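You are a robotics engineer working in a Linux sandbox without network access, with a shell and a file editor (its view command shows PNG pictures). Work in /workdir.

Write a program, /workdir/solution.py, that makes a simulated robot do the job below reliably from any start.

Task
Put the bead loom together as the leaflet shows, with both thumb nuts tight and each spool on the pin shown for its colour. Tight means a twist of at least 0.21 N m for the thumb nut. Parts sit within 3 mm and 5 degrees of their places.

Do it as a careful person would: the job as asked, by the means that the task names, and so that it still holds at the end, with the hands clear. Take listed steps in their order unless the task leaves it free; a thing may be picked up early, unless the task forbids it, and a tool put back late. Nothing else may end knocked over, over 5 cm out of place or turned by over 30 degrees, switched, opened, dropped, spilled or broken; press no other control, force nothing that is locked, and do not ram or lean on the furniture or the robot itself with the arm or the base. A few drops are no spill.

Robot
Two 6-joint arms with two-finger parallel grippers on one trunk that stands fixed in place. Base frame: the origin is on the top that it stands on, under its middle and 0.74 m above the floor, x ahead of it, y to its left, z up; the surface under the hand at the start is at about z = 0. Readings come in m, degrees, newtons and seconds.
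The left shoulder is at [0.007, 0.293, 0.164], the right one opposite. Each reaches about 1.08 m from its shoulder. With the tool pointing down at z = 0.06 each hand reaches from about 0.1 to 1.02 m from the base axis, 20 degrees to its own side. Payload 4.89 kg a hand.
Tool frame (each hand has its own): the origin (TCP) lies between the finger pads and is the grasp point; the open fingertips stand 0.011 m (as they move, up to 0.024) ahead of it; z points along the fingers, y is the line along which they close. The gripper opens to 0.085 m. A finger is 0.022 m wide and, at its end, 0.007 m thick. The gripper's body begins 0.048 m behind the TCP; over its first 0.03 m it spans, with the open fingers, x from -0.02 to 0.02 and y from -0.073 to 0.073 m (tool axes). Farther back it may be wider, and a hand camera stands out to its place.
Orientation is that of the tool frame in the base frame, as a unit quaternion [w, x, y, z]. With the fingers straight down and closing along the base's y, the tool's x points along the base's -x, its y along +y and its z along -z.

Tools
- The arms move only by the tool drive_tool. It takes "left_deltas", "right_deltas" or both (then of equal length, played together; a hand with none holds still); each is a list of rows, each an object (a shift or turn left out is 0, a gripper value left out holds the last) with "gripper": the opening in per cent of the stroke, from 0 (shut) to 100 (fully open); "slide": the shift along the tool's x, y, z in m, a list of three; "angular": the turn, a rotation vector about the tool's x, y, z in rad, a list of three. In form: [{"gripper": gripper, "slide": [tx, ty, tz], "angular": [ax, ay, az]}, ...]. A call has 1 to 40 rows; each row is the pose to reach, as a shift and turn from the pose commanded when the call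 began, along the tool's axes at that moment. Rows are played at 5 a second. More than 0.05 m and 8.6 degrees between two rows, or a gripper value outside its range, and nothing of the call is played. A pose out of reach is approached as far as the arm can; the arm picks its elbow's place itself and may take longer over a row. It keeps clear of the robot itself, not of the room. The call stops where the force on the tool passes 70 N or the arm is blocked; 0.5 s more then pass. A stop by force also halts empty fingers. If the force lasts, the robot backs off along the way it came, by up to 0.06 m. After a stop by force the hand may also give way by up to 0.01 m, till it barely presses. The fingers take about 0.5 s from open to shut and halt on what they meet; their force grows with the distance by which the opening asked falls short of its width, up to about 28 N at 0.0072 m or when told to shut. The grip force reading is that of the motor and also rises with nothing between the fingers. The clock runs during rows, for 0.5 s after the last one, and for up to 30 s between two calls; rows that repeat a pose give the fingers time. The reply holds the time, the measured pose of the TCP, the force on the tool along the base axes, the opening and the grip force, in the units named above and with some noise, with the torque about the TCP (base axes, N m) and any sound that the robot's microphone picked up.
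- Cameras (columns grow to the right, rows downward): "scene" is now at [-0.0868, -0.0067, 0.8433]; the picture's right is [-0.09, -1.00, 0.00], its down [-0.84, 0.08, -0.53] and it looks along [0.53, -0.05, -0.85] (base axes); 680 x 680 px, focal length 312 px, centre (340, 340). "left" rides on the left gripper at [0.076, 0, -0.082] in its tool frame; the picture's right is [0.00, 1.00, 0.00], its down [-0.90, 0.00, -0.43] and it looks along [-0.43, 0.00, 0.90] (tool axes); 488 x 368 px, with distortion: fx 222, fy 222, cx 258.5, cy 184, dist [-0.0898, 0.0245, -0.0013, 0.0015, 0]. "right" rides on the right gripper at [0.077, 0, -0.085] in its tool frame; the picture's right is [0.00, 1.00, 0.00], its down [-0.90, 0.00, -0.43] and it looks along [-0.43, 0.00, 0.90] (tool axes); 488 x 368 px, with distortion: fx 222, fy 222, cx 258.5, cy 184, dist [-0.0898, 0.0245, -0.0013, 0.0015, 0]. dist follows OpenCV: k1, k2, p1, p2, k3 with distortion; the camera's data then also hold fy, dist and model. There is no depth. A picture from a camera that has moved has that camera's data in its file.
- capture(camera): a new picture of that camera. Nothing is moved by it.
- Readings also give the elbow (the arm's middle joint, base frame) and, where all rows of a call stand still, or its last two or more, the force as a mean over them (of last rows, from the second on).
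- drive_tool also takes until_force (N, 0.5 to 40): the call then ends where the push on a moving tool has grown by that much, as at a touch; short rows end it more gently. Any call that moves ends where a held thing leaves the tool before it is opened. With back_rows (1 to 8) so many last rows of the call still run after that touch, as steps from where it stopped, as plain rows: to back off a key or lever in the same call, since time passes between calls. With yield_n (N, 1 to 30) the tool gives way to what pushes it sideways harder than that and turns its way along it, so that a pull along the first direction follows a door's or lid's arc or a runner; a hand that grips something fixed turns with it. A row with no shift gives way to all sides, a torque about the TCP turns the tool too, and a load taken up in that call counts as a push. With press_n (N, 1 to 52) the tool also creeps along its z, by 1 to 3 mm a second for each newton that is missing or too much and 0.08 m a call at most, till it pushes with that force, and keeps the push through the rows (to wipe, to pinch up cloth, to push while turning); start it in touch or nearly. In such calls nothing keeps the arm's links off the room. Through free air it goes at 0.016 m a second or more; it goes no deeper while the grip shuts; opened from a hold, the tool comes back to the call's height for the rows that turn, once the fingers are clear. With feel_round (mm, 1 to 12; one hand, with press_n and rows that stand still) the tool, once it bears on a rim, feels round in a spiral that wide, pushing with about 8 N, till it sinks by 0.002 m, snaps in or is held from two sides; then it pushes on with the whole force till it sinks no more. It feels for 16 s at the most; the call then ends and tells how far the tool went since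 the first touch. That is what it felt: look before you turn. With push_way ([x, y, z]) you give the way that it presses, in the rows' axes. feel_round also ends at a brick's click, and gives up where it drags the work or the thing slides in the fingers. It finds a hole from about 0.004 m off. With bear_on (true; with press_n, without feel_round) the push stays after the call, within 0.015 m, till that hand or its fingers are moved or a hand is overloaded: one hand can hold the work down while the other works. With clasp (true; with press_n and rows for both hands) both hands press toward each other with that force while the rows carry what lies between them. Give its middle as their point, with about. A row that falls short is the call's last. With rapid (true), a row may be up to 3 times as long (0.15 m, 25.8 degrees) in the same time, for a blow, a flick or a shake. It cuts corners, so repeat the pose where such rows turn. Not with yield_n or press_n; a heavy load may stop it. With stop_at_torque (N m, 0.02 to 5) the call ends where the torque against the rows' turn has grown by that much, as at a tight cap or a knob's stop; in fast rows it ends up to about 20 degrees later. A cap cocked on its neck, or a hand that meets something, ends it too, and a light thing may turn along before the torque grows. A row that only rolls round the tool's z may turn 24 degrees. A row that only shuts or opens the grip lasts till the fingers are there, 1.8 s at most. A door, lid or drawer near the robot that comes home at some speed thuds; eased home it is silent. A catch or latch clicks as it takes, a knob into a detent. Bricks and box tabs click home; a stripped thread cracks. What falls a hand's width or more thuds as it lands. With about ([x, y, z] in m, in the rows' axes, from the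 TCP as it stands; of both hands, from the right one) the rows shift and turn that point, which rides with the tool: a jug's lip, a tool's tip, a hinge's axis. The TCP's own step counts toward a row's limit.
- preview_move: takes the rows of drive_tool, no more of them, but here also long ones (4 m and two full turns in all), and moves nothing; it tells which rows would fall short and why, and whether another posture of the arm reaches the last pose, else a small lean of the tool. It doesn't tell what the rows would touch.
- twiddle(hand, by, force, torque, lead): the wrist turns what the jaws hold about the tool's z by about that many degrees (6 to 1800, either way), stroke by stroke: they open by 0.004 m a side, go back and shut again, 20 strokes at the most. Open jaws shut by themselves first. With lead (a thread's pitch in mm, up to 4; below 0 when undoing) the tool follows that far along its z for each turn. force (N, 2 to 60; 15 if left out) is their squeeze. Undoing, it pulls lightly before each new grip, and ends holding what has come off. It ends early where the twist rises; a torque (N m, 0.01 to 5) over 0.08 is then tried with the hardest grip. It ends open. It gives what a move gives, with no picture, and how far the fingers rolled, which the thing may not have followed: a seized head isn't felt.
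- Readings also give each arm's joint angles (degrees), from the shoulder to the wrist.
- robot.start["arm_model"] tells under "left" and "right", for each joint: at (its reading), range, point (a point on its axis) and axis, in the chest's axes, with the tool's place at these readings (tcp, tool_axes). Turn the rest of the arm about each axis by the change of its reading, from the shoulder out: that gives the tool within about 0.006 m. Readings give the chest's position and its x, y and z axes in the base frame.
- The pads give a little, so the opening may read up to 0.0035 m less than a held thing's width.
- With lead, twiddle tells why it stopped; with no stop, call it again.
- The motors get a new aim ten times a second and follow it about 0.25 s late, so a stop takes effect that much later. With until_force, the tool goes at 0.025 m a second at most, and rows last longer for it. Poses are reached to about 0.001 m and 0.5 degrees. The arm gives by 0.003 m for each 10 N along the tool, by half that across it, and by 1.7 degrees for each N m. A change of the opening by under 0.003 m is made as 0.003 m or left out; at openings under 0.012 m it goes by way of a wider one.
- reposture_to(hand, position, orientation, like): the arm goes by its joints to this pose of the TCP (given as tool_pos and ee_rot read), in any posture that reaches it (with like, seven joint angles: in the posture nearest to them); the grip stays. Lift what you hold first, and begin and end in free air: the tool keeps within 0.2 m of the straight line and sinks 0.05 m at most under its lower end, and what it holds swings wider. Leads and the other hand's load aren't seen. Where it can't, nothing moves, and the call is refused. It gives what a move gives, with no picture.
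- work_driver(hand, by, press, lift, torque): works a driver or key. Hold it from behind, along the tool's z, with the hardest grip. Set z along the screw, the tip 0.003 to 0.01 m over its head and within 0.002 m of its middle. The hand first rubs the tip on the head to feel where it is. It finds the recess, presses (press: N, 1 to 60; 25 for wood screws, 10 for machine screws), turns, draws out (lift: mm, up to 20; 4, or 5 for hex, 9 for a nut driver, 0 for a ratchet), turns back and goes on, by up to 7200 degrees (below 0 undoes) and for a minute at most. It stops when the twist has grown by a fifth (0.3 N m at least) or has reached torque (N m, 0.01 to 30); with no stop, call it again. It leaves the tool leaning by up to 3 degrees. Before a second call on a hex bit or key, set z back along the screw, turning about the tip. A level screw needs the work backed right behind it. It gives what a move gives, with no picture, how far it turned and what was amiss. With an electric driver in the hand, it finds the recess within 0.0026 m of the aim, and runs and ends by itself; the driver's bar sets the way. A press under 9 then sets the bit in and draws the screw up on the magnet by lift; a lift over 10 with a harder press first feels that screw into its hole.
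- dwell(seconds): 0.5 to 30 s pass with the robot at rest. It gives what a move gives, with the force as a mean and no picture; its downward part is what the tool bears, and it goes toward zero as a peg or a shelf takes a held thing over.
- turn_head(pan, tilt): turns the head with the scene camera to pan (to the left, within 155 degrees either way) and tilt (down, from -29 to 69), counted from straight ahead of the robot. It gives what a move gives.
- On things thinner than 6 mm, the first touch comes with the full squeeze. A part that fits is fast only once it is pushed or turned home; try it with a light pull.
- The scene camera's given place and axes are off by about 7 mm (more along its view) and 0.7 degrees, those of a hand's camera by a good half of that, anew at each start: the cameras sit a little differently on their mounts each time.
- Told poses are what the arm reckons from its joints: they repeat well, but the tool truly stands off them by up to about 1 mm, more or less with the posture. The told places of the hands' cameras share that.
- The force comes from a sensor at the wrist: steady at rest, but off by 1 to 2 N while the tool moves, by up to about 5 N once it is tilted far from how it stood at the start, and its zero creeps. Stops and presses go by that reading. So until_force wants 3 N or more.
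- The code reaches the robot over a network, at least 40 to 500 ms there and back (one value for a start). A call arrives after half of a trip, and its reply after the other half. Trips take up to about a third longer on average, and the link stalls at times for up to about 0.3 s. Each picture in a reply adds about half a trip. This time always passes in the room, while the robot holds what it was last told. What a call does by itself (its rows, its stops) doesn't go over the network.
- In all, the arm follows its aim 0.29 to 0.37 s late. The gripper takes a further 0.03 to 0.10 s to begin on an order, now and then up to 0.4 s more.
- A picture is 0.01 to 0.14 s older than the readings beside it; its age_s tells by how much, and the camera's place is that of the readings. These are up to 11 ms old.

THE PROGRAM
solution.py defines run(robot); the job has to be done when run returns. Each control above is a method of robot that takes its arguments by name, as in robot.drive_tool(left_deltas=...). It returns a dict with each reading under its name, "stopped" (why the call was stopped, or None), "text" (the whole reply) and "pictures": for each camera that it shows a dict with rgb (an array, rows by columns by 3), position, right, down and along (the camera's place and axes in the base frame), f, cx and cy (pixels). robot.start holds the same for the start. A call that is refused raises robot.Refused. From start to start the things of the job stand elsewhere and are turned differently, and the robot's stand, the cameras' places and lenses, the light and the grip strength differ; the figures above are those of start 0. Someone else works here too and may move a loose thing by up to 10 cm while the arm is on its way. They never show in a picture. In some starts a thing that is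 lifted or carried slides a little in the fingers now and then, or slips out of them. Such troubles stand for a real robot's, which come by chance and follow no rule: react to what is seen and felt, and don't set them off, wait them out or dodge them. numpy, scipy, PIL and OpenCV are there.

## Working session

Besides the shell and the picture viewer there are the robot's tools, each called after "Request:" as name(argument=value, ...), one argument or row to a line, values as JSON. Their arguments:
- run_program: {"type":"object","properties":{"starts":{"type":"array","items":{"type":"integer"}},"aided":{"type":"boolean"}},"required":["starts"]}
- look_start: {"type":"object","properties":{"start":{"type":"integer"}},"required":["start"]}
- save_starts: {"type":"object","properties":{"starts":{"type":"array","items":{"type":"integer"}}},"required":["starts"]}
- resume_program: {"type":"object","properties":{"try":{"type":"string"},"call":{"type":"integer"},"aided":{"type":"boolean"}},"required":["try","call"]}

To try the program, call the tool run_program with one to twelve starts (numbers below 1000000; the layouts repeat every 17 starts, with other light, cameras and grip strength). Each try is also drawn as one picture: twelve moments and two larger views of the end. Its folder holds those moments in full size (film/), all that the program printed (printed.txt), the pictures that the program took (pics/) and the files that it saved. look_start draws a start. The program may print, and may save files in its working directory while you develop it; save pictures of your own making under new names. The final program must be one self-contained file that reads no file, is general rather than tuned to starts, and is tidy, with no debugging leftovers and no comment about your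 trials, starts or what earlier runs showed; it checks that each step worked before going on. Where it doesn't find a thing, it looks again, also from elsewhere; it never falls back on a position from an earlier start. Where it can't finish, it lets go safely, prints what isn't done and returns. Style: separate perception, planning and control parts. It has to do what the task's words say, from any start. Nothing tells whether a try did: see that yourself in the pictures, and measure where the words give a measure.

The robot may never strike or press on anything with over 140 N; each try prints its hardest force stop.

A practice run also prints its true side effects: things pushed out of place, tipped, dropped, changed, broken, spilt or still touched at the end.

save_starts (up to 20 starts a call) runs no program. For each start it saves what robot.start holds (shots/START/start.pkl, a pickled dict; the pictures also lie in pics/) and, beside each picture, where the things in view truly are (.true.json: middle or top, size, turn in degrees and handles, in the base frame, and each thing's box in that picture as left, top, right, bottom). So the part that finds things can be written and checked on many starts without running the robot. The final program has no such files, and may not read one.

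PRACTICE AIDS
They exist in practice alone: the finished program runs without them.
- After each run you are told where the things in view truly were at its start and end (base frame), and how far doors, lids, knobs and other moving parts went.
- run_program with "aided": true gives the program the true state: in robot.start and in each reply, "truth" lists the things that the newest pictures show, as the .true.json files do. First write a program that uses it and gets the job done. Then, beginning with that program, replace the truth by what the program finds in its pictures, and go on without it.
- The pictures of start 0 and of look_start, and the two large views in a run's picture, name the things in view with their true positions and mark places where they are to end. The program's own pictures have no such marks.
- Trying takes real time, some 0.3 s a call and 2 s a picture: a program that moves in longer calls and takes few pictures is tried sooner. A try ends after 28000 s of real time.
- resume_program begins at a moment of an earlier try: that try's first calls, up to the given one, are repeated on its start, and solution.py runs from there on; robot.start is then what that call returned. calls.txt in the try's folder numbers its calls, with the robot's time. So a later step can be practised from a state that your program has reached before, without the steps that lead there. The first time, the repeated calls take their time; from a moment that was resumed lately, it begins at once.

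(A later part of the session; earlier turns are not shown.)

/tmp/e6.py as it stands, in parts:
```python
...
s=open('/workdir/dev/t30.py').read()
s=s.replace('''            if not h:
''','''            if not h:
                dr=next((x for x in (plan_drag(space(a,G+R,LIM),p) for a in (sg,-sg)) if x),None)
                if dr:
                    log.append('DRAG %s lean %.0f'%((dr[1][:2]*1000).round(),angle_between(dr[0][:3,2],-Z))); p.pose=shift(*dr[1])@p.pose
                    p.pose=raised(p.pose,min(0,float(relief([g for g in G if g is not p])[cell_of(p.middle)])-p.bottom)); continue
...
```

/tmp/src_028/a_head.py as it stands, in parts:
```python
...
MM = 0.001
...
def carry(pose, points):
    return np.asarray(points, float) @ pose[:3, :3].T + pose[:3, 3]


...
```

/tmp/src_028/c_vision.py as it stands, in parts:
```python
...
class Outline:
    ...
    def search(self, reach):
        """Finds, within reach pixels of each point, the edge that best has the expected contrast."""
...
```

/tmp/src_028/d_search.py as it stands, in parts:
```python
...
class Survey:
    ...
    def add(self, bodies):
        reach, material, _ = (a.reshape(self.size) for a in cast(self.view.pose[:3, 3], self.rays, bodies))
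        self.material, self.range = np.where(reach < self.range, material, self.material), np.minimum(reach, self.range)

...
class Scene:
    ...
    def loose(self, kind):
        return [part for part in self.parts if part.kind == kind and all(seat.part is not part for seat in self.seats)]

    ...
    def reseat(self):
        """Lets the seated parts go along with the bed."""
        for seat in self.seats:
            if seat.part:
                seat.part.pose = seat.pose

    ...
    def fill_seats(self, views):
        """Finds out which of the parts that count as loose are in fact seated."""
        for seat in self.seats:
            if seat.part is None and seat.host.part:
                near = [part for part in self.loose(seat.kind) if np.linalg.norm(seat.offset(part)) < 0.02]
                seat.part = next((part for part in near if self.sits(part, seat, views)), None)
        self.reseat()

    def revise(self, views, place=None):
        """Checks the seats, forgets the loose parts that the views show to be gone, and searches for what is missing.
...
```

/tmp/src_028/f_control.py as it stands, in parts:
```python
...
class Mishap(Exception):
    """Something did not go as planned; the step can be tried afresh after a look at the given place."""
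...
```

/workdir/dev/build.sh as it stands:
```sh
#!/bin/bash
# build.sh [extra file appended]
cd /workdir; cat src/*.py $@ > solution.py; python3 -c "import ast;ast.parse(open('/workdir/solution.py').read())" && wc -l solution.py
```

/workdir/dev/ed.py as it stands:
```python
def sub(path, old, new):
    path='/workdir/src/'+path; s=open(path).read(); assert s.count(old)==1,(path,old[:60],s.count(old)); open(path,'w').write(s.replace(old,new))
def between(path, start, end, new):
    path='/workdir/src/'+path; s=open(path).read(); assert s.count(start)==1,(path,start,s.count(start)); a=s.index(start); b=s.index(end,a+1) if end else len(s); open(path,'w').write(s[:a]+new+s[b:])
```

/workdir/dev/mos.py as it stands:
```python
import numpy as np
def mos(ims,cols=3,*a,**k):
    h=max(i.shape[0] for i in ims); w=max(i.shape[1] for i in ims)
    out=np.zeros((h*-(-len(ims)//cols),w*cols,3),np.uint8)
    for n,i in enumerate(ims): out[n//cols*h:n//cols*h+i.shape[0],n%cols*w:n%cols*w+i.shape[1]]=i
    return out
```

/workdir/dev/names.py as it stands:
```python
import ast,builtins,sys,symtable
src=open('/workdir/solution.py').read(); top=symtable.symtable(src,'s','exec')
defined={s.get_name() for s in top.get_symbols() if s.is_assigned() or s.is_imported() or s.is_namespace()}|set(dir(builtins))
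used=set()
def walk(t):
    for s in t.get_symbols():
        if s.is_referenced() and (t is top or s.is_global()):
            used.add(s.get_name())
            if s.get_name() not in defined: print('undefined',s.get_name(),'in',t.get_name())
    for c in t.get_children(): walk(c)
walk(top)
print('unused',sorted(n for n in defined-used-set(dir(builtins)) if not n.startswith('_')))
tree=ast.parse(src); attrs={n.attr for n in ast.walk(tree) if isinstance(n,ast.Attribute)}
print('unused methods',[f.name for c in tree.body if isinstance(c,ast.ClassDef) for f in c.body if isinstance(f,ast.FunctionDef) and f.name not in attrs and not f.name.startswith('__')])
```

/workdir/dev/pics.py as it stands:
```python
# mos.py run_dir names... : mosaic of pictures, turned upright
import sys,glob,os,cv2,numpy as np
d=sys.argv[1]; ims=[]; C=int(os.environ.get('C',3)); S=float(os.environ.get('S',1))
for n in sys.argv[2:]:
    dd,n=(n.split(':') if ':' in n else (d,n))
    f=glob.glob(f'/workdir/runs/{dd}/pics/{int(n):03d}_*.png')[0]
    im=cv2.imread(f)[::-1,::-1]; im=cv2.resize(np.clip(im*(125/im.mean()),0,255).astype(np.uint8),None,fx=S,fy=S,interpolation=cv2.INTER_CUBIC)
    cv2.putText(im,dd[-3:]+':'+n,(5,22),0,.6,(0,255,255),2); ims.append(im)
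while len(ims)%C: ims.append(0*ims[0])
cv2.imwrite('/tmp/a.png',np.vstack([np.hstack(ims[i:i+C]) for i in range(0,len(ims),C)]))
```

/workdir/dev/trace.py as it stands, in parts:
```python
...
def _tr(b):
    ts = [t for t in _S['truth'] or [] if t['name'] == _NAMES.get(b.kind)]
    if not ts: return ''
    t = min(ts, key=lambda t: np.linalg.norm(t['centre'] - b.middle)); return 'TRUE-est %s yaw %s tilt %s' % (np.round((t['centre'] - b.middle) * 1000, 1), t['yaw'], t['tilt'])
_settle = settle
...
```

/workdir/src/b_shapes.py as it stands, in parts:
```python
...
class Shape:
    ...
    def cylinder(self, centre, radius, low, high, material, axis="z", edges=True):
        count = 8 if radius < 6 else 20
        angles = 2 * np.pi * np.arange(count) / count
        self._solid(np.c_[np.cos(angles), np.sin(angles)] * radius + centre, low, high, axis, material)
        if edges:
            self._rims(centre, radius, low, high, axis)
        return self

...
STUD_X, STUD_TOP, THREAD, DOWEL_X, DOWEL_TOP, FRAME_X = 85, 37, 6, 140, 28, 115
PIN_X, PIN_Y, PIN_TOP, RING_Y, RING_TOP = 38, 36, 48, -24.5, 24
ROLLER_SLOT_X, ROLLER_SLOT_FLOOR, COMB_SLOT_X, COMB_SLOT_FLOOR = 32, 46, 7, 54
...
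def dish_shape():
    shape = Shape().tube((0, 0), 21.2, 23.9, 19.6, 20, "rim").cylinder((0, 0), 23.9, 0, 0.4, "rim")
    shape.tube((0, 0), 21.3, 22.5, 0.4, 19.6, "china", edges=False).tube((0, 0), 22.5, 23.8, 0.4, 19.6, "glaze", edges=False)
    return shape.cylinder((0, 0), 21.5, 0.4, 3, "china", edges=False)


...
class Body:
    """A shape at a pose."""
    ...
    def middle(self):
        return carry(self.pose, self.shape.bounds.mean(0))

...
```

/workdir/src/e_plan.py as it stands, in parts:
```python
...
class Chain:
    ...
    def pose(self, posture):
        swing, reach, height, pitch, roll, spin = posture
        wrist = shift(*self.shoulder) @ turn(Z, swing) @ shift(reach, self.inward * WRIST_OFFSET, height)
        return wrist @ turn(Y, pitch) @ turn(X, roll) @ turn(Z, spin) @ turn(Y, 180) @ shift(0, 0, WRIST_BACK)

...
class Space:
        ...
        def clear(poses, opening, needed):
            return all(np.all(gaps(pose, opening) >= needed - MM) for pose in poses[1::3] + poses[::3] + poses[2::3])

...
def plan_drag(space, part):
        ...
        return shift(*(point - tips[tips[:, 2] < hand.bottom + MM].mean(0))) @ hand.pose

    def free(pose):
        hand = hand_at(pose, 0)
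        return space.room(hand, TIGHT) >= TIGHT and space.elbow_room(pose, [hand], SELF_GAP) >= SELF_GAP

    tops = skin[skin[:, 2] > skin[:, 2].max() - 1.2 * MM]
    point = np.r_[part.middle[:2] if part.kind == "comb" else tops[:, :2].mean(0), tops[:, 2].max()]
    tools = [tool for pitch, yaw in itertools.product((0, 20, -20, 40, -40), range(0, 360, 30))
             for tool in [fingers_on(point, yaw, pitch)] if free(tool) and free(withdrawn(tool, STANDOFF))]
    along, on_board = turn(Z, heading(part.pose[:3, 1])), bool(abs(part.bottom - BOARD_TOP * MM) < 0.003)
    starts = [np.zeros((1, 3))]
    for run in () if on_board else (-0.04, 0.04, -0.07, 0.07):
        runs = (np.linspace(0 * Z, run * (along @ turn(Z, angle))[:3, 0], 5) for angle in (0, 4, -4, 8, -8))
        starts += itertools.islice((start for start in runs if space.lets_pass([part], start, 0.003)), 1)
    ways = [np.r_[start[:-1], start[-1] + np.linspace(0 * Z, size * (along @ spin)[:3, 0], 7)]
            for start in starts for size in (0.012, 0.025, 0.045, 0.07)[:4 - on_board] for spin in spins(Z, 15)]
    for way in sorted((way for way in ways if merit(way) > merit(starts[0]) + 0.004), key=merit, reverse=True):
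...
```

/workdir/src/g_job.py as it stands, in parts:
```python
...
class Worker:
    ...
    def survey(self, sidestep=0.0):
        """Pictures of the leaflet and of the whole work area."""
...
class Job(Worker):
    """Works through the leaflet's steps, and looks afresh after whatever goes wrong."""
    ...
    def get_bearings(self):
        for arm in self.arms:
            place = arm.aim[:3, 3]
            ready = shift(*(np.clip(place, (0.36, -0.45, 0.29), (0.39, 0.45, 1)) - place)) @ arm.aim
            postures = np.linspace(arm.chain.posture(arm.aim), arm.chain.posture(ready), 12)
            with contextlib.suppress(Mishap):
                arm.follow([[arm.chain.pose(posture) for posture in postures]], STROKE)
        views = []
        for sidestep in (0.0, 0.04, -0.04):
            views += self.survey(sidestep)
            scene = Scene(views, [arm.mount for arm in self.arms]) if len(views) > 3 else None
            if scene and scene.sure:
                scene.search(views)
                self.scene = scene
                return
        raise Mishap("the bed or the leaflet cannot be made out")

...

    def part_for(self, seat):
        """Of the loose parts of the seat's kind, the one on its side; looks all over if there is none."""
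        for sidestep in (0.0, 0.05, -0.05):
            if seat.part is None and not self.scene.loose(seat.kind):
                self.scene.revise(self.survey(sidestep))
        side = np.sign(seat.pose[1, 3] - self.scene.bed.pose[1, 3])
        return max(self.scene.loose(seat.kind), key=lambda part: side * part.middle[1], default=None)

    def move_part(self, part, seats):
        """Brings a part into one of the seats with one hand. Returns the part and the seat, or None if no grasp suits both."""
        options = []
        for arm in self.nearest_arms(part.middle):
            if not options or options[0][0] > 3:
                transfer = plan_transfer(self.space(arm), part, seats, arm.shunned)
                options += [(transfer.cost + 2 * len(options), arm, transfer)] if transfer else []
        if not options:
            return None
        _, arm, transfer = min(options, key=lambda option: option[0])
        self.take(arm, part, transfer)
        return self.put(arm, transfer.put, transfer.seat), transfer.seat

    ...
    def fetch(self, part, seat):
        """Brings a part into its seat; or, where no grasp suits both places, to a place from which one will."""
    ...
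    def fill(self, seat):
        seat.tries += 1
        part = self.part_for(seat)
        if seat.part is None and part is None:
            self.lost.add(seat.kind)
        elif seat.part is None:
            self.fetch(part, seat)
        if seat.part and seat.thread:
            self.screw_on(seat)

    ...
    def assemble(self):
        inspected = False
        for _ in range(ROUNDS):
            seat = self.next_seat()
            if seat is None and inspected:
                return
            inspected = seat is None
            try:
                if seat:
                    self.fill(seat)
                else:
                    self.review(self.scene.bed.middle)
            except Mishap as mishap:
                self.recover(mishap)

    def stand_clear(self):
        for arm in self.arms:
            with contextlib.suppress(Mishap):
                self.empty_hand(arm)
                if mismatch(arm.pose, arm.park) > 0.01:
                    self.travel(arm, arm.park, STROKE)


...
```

```bash
cd /workdir; grep -n "^class Scene" src/d_search.py; sed -n '/^class Scene/,/def sits/p' src/d_search.py
```

```text
391:class Scene:
class Scene:
    """What is known to be where."""

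    def __init__(self, views, mounts):
        surveys = [Survey(view, []) for view in views]
        self.boards, self.leaflet, self.parts = find_boards(surveys), find_leaflet(surveys), []
        self.bed = find_bed(surveys, self.boards)
        fit(views, [loosened(b, LYING) for b in (*self.boards, self.bed)], self.visible, mounts, reaches=(12, 10, 6, 4))
        turn_bed_right(views, self.bed, self.boards)
        fit(views, [loosened(self.leaflet, spread((10, 20, 0.1), (0.05, 0.05, 3)))], self.visible, reaches=(10, 6, 4))
        outlines = fit(views, [loosened(b, LYING) for b in self.visible], (), mounts, reaches=(4, 2.5, 1.5, 1.5))
        spool_order = read_spool_order(views, self.leaflet)
        self.sure = spool_order is not None and support([o for o in outlines if o.body is self.bed])[0] > 0.45
        self.steps = leaflet_steps(self.bed, spool_order or ())
        self.seats = [seat for step in self.steps for seat in step]

    @property
    def visible(self):
        return [self.bed, *self.boards, self.leaflet, *self.parts]

    @property
    def missing(self):
        kinds = list(KIT)
        for part in self.parts:
            kinds.remove(part.kind)
        return kinds

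    def loose(self, kind):
        return [part for part in self.parts if part.kind == kind and all(seat.part is not part for seat in self.seats)]

    def search(self, views):
        """Looks for all parts whose place is unknown."""
        surveys = [Survey(view, self.visible) for view in views] if self.missing else []
        for kind in self.missing:
            part = find_part(kind, surveys, self.visible)
            if part:
                self.parts.append(part)
                for survey in surveys:
                    survey.add([part])

    def reseat(self):
        """Lets the seated parts go along with the bed."""
        for seat in self.seats:
            if seat.part:
                seat.part.pose = seat.pose

    def refit_loom(self, views, others=(), reaches=(6, 4, 2.5, 1.5, 1.5)):
        """Refits the bed with its frames as one. Returns whether they are still about where they were."""
        self.reseat()
        members = [self.bed] + [frame.part for frame in self.steps[0] if frame.part]
        loom, known = joined(members), [body for body in (*self.visible, *others) if body not in members]
        share, count = support(fit(views, [loosened(loom, NUDGED)], known, reaches=reaches))
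        if share < 0.4 and count > 30:
            return False
        self.bed.pose = loom.pose
        self.reseat()
        return True

    def track(self, views, seat, others=()):
        """Refits the loom, and then the frame that bears the seat. Returns whether they are there."""
        there = self.refit_loom(views, others)
        if there and seat.host.kind == "frame":
            fit(views, [loosened(seat.host.part, PLAY)], [*self.visible, *others], reaches=(2.5, 1.5, 1.5))
        return there

    def confirm(self, part, views):
        """Refits a loose part, and lets the last view have the last word. Returns whether the part is there."""
        trial, others = part.moved(part.pose), [body for body in self.visible if body is not part]
        share, count = settle(trial, views, others, reaches=(10, 6, 3, 1.5))
        if count < 30:
            return True
        last = trial.moved(trial.pose)
        last_share, last_count = support(fit(views[-1:], [loosened(last, PLAY)], others, reaches=(2, 1.5)))
        edge_on = part.kind == "comb" and part.pose[2, 2] > 0.8
        there = share > (0.38 if edge_on else 0.45) and (last_share > 0.28 or last_count < 30 or edge_on)
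        if there:
            part.pose = (last if last_share > 0.28 else trial).pose
        return there

    def sits(self, part, seat, views, least=0.45):
```

```bash
cd /workdir; python3 - <<'E'
exec(open('/workdir/dev/ed.py').read())
f='g_job.py'
sub(f,'''                scene.search(views)
                self.scene = scene
''','''                scene.search(views)
                scene.fill_seats(views)
                self.scene = scene
''')
between(f,'    def part_for(self, seat):','    def move_part(','''    def look_for(self, seat):
        """Looks all over, from several places if need be, for a part that suits the seat; gives it up as lost otherwise."""
        for sidestep in (0.0, 0.05, -0.05):
            self.scene.revise(self.survey(sidestep))
            if seat.part or self.scene.loose(seat.kind):
                return
        self.lost.add(seat.kind)

    def part_for(self, seat):
        """Of the loose parts of the seat's kind, the one on its side."""
        side = np.sign(seat.pose[1, 3] - self.scene.bed.pose[1, 3])
        return max(self.scene.loose(seat.kind), key=lambda part: side * part.middle[1])

''')
sub(f,'''        part = self.part_for(seat)
        if seat.part is None and part is None:
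            self.lost.add(seat.kind)
        elif seat.part is None:
            self.fetch(part, seat)
''','''        if seat.part is None and not self.scene.loose(seat.kind):
            self.look_for(seat)
        elif seat.part is None:
            self.fetch(self.part_for(seat), seat)
''')
sub(f,'''    except Mishap as mishap:
        print(f"Giving up: {mishap}")
    job.stand_clear()
''','''    except Exception as trouble:  # Whatever it is, the hands have to let go and get clear.
        print(f"Giving up: {trouble}.")
    job.stand_clear()
''')
sub('e_plan.py','''    tools = [tool for pitch, yaw in itertools.product((0, 20, -20, 40, -40), range(0, 360, 30))
''','''    hollow = part.kind == "dish" and part.pose[2, 2] > 0.9
    if hollow:
        point = carry(part.pose, DISH_FLOOR * MM * Z)
    tools = [tool for pitch, yaw in itertools.product((0, 15, -15) if hollow else (0, 20, -20, 40, -40), range(0, 360, 30))
''')
sub('b_shapes.py','PIN_X, PIN_Y, PIN_TOP, RING_Y, RING_TOP = 38, 36, 48, -24.5, 24','PIN_X, PIN_Y, PIN_TOP, RING_Y, RING_TOP, DISH_FLOOR = 38, 36, 48, -24.5, 24, 3')
sub('b_shapes.py','shape.cylinder((0, 0), 21.5, 0.4, 3, "china", edges=False)','shape.cylinder((0, 0), 21.5, 0.4, DISH_FLOOR, "china", edges=False)')
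E
cat > dev/opt2.py <<'E'
_gb = Job.get_bearings
def _gb2(self):
    _gb(self)
    for seat in self.scene.steps[1]:
        if seat.part is None and seat.host.part:
            seat.part = Body('nut', seat.pose); self.scene.parts = [p for p in self.scene.parts if p.kind != 'nut' or any(s.part is p for s in self.scene.seats)] + [seat.part]
        seat.tight = seat.part is not None
    self.scene.reseat()
    print('seated', [s.name for s in self.scene.seats if s.part])
    if sum(s.part is not None for s in self.scene.seats) < 10: raise Mishap('dev: not all recognised')
Job.get_bearings = _gb2
ROUNDS = 8
E
dev/build.sh; python3 dev/names.py; dev/build.sh dev/trace.py dev/opt2.py; sed -n 1,12p runs/029_start135/trace.txt | cut -c1-170
```

```text
2287 solution.py
unused ['run']
unused methods []
2445 solution.py
  1   988       play l 3 {'rapid': True} (359.3,379.7,290.0 y-179.7 t0.3) e [-0.35 -0.1  -0.  ] F [-0.1 -0.1 -1. ] Tz -0.05 op 85.0 
  2   990       play r 5 {'rapid': True} (359.9,-40.0,290.0 y70.2 t7.9) e [-0.05 -0.15 -0.  ] F [ 1.1 -0.2  0.5] Tz 0.02 op 85.3 
  2   990 ## survey
  4   994       play r 11 {'rapid': True} (359.1,-380.1,280.4 y179.7 t0.2) e [-0.45 -0.05  0.2 ] F [0.9 1.5 1.2] Tz -0.03 op 85.3 
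  6   997       play l 10 {'rapid': True} (366.1,-0.0,257.5 y180.0 t20.1) e [ 0.21  0.   -0.06] F [0.9 1.1 0. ] Tz -0.02 op 85.0 
  9  1000       play l 5 {'rapid': True} (239.2,49.5,239.2 y179.9 t7.9) e [ 0.21 -0.25  0.12] F [-0.1  0.  -0.5] Tz -0.03 op 85.0 
 12  1003       play l 8 {'rapid': True} (282.5,304.7,190.7 y-105.1 t8.1) e [-0.36 -0.   -0.29] F [ 0.   0.1 -0.5] Tz -0.04 op 85.0 
 15  1006       play l 8 {'rapid': True} (295.9,307.9,153.2 y-169.8 t7.9) e [-0.08  0.18  0.03] F [-0.7  0.1  0.1] Tz -0.02 op 85.0 
 18  1011       play l 12 {'rapid': True} (258.3,125.9,191.4 y95.2 t7.9) e [ 0.29 -0.09  0.06] F [ 0.1  0.7 -0.8] Tz -0.04 op 85.0 
 21  1014       play l 7 {'rapid': True} (278.6,323.7,181.7 y35.0 t7.8) e [-0.19  0.2  -0.02] F [ 0.3  0.4 -0.4] Tz -0.02 op 85.0 
 24  1019       play l 16 {'rapid': True} (360.2,379.6,280.5 y-180.0 t0.3) e [ 0.1  -0.2   0.25] F [-0.2  0.2 -1.1] Tz -0.04 op 85.0 
 26  1022       play r 10 {'rapid': True} (238.2,-50.2,238.5 y179.9 t8.0) e [-0.29 -0.1  -0.23] F [1.5 0.8 1.1] Tz 0.03 op 85.3 
```

Request:
resume_program(
  try="028_start135",
  call=483,
  aided=true,
)

```text
start 135: the program ran to its end; ended at 1123 s after 71 calls; force stops 0; side effects: none; picture: runs/030_start135/film.png
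truly, at the start (base frame, m): loom bed middle [0.235, 0.021, 0.024], turned -84.0 degrees; end frame middle [0.335, 0.272, 0.044], turned 0.0 degrees; warp roller middle [0.335, 0.364, 0.021], turned -90.0 degrees; spring comb middle [0.335, 0.43, 0.025], turned -90.0 degrees; thread spool middle [0.372, 0.145, 0.018], turned 57.0 degrees; end frame middle [0.335, -0.242, 0.044], turned 0.0 degrees; warp roller middle [0.335, -0.334, 0.021], turned -90.0 degrees; spring comb middle [0.335, -0.4, 0.025], turned -90.0 degrees; thread spool middle [0.24, -0.288, 0.027], turned -135.0 degrees; bead dish middle [0.229, -0.372, 0.019], turned -90.0 degrees; thumb nut middle [0.239, 0.313, 0.017], turned 1.0 degrees; thumb nut middle [0.23, -0.205, 0.017], turned -53.0 degrees; leaflet middle [0.525, 0.015, 0.133], turned -90.0 degrees; parts board middle [0.295, -0.31, 0.009], turned -90.0 degrees
truly, at the end (base frame, m): loom bed middle [0.234, 0.019, 0.024], turned -85.0 degrees; end frame middle [0.224, 0.134, 0.053], turned 95.0 degrees; warp roller middle [0.221, 0.165, 0.068], turned -85.0 degrees; spring comb middle [0.224, 0.141, 0.088], turned -85.0 degrees; thread spool middle [0.274, -0.016, 0.036], turned -28.0 degrees; end frame middle [0.245, -0.095, 0.053], turned -84.0 degrees; warp roller middle [0.248, -0.127, 0.068], turned -84.0 degrees; spring comb middle [0.246, -0.102, 0.088], turned -84.0 degrees; thread spool middle [0.266, 0.059, 0.036], turned 138.0 degrees; bead dish middle [0.21, 0.016, 0.028], turned 117.0 degrees; thumb nut middle [0.226, 0.103, 0.036], turned -81.0 degrees; thumb nut middle [0.242, -0.066, 0.036], turned 145.0 degrees; parts board middle [0.295, 0.34, 0.009], turned -90.0 degrees; parts board middle [0.295, -0.311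, 0.009], turned -90.0 degrees; leaflet middle [0.525, 0.015, 0.133], turned -90.0 degrees
seated ['left end frame', 'right end frame', 'left thumb nut', 'right thumb nut', 'left roller', 'right roller', 'left comb', 'right comb', 'red spool', 'blue spool']
The loom is put together.
```

```bash
cd /workdir; d=$(ls -d runs/030_* | head -1); grep -A45 "## fill" $d/trace.txt | sed -e 's/TRUE-est/T/; s/  */ /g' | cut -c1-200 | head -60
```

```text
 39 1036 ## fill bead dish
 39 1036 plan dish (281.2,-64.3,28.2 y0.0 t0.0) -> (209.8,17.0,18.0 y-84.6 t0.0) cost 4.4 g4.0 w6 take (299.4,-53.8,62.6 y-60.0 t0.0) put (230.7,19.0,52.4 y-84.6 t0.0) op 22/22 4.4s
 39 1036 plan dish (281.2,-64.3,28.2 y0.0 t0.0) -> (209.8,17.0,18.0 y-84.6 t0.0) cost 4.3 g4.0 w6 take (299.4,-53.8,62.6 y120.0 t0.0) put (230.7,19.0,52.4 y95.4 t0.0) op 22/22 4.4s
 41 1070 play r 11 {'rapid': True} (248.9,-83.2,146.7 y-150.0 t9.8) e [ 0.12 -0.08 -0.08] F [1.6 0.1 0.2] Tz 0.01 op 85.3 
 44 1075 play r 14 {'rapid': True} (299.2,-53.9,108.0 y-59.9 t0.0) e [-0.08 -0.07 0.2 ] F [1.2 1. 1.9] Tz -0.02 op 22.0 
 45 1075 settle2 dish 0.70 320 [-0.80 -0.46 -0.11|-0.0 0.0 -0.0] (280.4,-63.8,28.0 y-60.0 t0.0) T [ 1.6 -0.2 -0. ] yaw 142.0 tilt 0
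 46 1077 play r 2 {} (298.4,-52.6,99.0 y-60.0 t0.0) e [-0.2 0.25 -0.19] F [1.7 0. 1.4] Tz 0.00 op 22.0 
 47 1080 play r 10 {'until_force': 5} (299.2,-53.5,62.8 y-60.0 t0.1) e [ 0.14 -0.05 0.02] F [1. 1.5 1.4] Tz 0.00 op 22.0 
 48 1082 grip -5 -> 6.1 F [1. 1.6 1.3] 21.4
 49 1084 play r 4 {} (298.5,-53.8,88.0 y-60.0 t0.1) e [-0.28 -0.17 0.11] F [ 1.2 -0.1 0.8] Tz -0.03 op 6.1 
 49 1084 put bead dish lean 0 (209.8,17.0,18.0 y-84.6 t0.0)
 51 1088 play r 16 {} (231.2,19.0,74.6 y-84.5 t0.1) e [0.24 0.29 0.02] F [2. 0.9 0.8] Tz 0.01 op 6.1 
 52 1088 track True ['0.89/67', '1.00/4', '0.73/74'] bed [-0.40 -0.06 0.14|0.0 -0.0 0.1] seat [-0.35 -0.06 0.14|0.0 -0.0 0.1] T [-0.1 -0.7 0. ] yaw -85.0 tilt 0
 52 1088 sight dish 0.72/131 load [0.00 0.00 0.00|-0.0 0.0 -0.0] T [-0.2 -1.5 -0.1] yaw 117.0 tilt 1
 53 1090 play r 2 {} (231.0,18.4,70.1 y-84.5 t0.1) e [ 0.3 -0.06 -0.29] F [1.3 0.4 0.9] Tz 0.00 op 6.1 
 54 1094 play r 21 {'until_force': 4} (231.0,18.8,53.3 y-84.5 t0.7) e [ 0.28 0.02 -0.02] F [2.4 0.4 1. ] Tz -0.02 op 6.1 stopped in row..ose now lies on the row's line, as far along as the tool got
 54 1094 lower dish at [ 0.37 -0.02 0.6 ]
 55 1096 grip 22 -> 22.0 F [1.6 0.3 1.7] 0.0
 56 1098 play r 4 {} (230.5,18.5,98.8 y-84.5 t0.6) e [-0.03 -0.28 0.24] F [1.1 1.3 1.4] Tz -0.03 op 22.0 
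 56 1098 ## check bead dish
 59 1102 play r 12 {'rapid': True} (201.4,15.9,143.7 y-174.6 t5.2) e [-0.35 -0.18 0.18] F [0.8 0.3 0.5] Tz 0.00 op 85.3 
 60 1102 track True ['0.93/81', '0.74/38', '0.82/95'] bed [0.25 0.39 0.25|-0.0 -0.0 -0.3] seat [0.11 0.40 0.27|-0.0 -0.0 -0.3] T [-0.5 -0.5 -0.2] yaw -85.0 tilt 0
 60 1102 settle2 dish 0.84 391 [0.94 0.23 0.05|0.0 0.1 -1.2] (210.4,16.3,18.4 y-86.0 t0.0) T [-0.4 -0.3 -0.4] yaw 117.0 tilt 1
 60 1102 ## review
 62 1107 play r 14 {'rapid': True} (239.2,33.1,173.2 y70.0 t7.9) e [-0.07 0.17 0.03] F [1.6 0.8 0.3] Tz 0.03 op 85.3 
 65 1112 play r 14 {'rapid': True} (220.5,19.2,172.9 y179.5 t8.1) e [ 0.08 -0.13 -0.12] F [1.3 1.5 0.8] Tz 0.02 op 85.3 
 68 1116 play r 13 {'rapid': True} (239.6,6.7,172.7 y-69.8 t8.1) e [ 0.13 0.27 -0.22] F [1.1 0.4 2.1] Tz -0.04 op 85.3 
 69 1116 settle3 roller 0.66 308 [0.31 0.31 -0.02|0.0 -0.0 -0.4] (220.9,165.5,68.3 y94.7 t0.1) T [ 0.1 -0.5 -0.3] yaw -85.0 tilt 153
 69 1116 settle3 roller 0.74 208 [0.43 0.28 -0.01|0.0 -0.0 0.1] (248.2,-128.0,68.6 y-84.8 t0.1) T [-0.2 1. -0.6] yaw -84.0 tilt 9
 69 1116 settle3 comb 0.78 448 [0.49 -0.49 0.03|-0.0 -0.0 -0.1] (224.0,140.8,72.4 y95.1 t0.1) T [ 0. 0.2 -0.1] yaw -85.0 tilt 0
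 69 1116 settle3 comb 0.80 380 [-0.16 0.11 0.09|-0.0 -0.0 0.2] (245.7,-102.5,72.7 y-84.6 t0.1) T [ 0.3 0.5 -0.4] yaw -84.0 tilt 0
 69 1116 settle3 red 0.91 303 [0.93 -0.50 0.07|0.0 0.1 0.0] (266.5,58.9,36.5 y-84.8 t0.0) T [-0.5 0.1 -0.5] yaw 138.0 tilt 0
 69 1116 settle3 blue 0.97 304 [0.54 0.39 0.09|0.0 0.1 -0.0] (274.3,-16.3,36.6 y-84.9 t0.0) T [-0.3 0.3 -0.6] yaw -28.0 tilt 0
 69 1116 settle3 dish 0.86 477 [0.91 -0.12 0.12|0.0 0.1 -0.8] (210.1,15.6,18.6 y-85.7 t0.0) T [-0.1 0.4 -0.6] yaw 117.0 tilt 1
 69 1116 ## stand_clear
 71 1123 play r 11 {'rapid': True} (360.2,-380.0,279.3 y-179.9 t0.3) e [ 0.1 0. -0.35] F [1.5 0.5 1.2] Tz 0.00 op 85.3 
 71 1123 END
```

```bash
cd /workdir; dev/build.sh; ls runs/028_start126/pics | grep png | tail -24 | tr '\n' ' '; C=4 S=0.8 python3 dev/pics.py 028_start126 $(ls runs/028_start126/pics | grep png | tail -21 | head -16 | cut -d_ -f1)
```

```text
2287 solution.py
499_right.png 502_right.png 505_right.png 514_right.png 523_right.png 526_right.png 533_right.png 539_right.png 541_right.png 546_right.png 548_right.png 553_right.png 559_right.png 567_right.png 570_right.png 573_right.png 576_right.png 579_right.png 586_right.png 591_right.png 595_right.png 599_right.png 602_right.png 605_right.png 
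```

View /tmp/a.png

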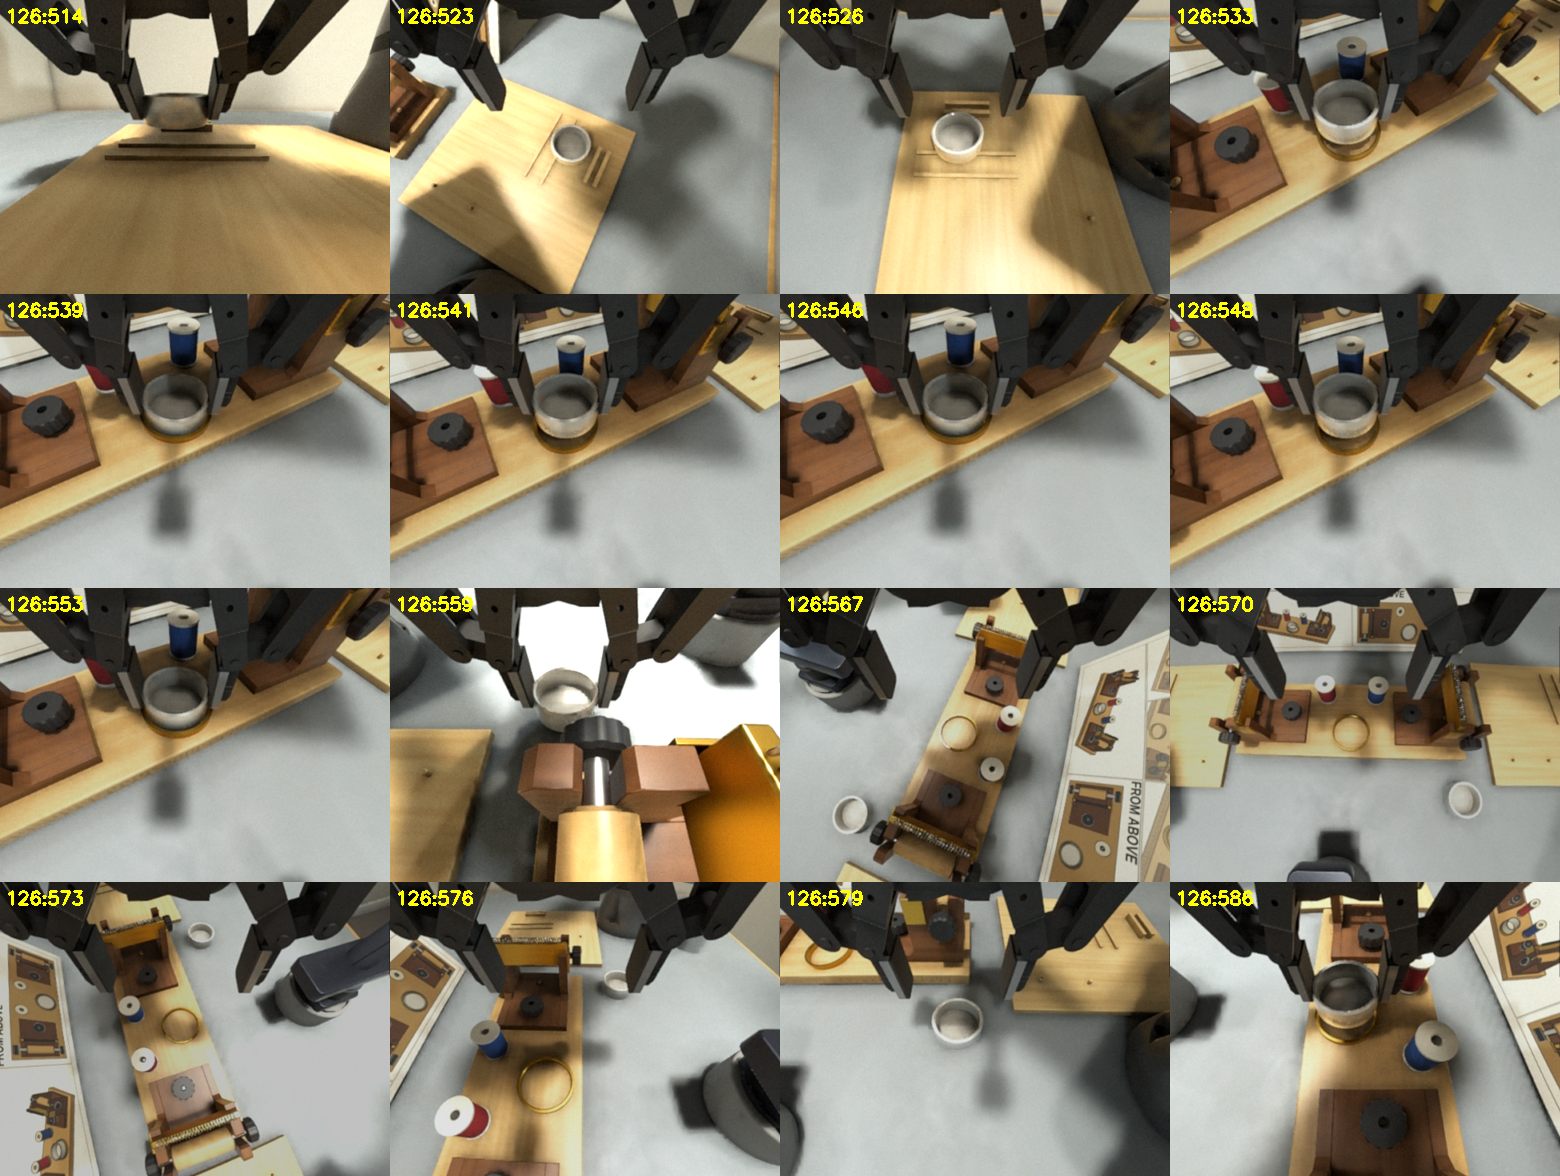

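```bash
cd /workdir; sed -n '/^def board_shape/,/^def frame_shape/p' src/b_shapes.py; sed -n '/^def relief/,/^def perches/p' src/d_search.py; sed -n '/^def find_boards/,/^def /p' src/d_search.py | head -40; ls runs/028_start126/pics/52[36]*; ls runs/028_start126/pics | head -4
```

```text
def board_shape(side):
    """A parts board, with the two rails for a comb along its outer edge."""
    shape = Shape(5).box((-120, 120), (-110, 110), (0, BOARD_TOP), "pine")
    for middle in (84.4 * side, 95.6 * side):
        shape.box((middle - 2.4, middle + 2.4), (-65, -15), (BOARD_TOP, BOARD_TOP + 6.5), "pine")
    return shape


def frame_shape():
def relief(bodies):
    """The height of what lies uppermost in each cell of the chart, with rims and thin things left out."""
    sky = np.array([0.3, 0.0, 30.0])
    rays = unit(np.dstack([CHART, np.zeros(CHART.shape[:2])]).reshape(-1, 3) - sky)
    heights = sky[2] + cast(sky, rays, [body for body in bodies if body.kind != "leaflet"])[0] * rays[:, 2]
    return cv2.erode(np.maximum(heights, 0).reshape(CHART.shape[:2]), np.ones((3, 3)))


def perches(bodies):
def find_boards(surveys):
    wood = chart(surveys, map(colourfulness, surveys), BOARD_TOP * MM)
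    return [Body("board", best_rectangle(wood, (0.24, 0.22), range(45, 135, 3), side * CHART[..., 1] > 0.15), board_shape(side))
            for side in (1, -1)]


def find_bed(surveys, boards):
runs/028_start126/pics/523_right.json
runs/028_start126/pics/523_right.png
runs/028_start126/pics/526_right.json
runs/028_start126/pics/526_right.png
000_left.json
000_left.png
000_right.json
000_right.png
```

```bash
cd /workdir; dev/build.sh; python3 dev/names.py; rm -rf /tmp/src_031; cp -r src /tmp/src_031; grep -c "_MODES\|_gb2\|trace" solution.py
```

```text
2287 solution.py
unused ['run']
unused methods []
0
```

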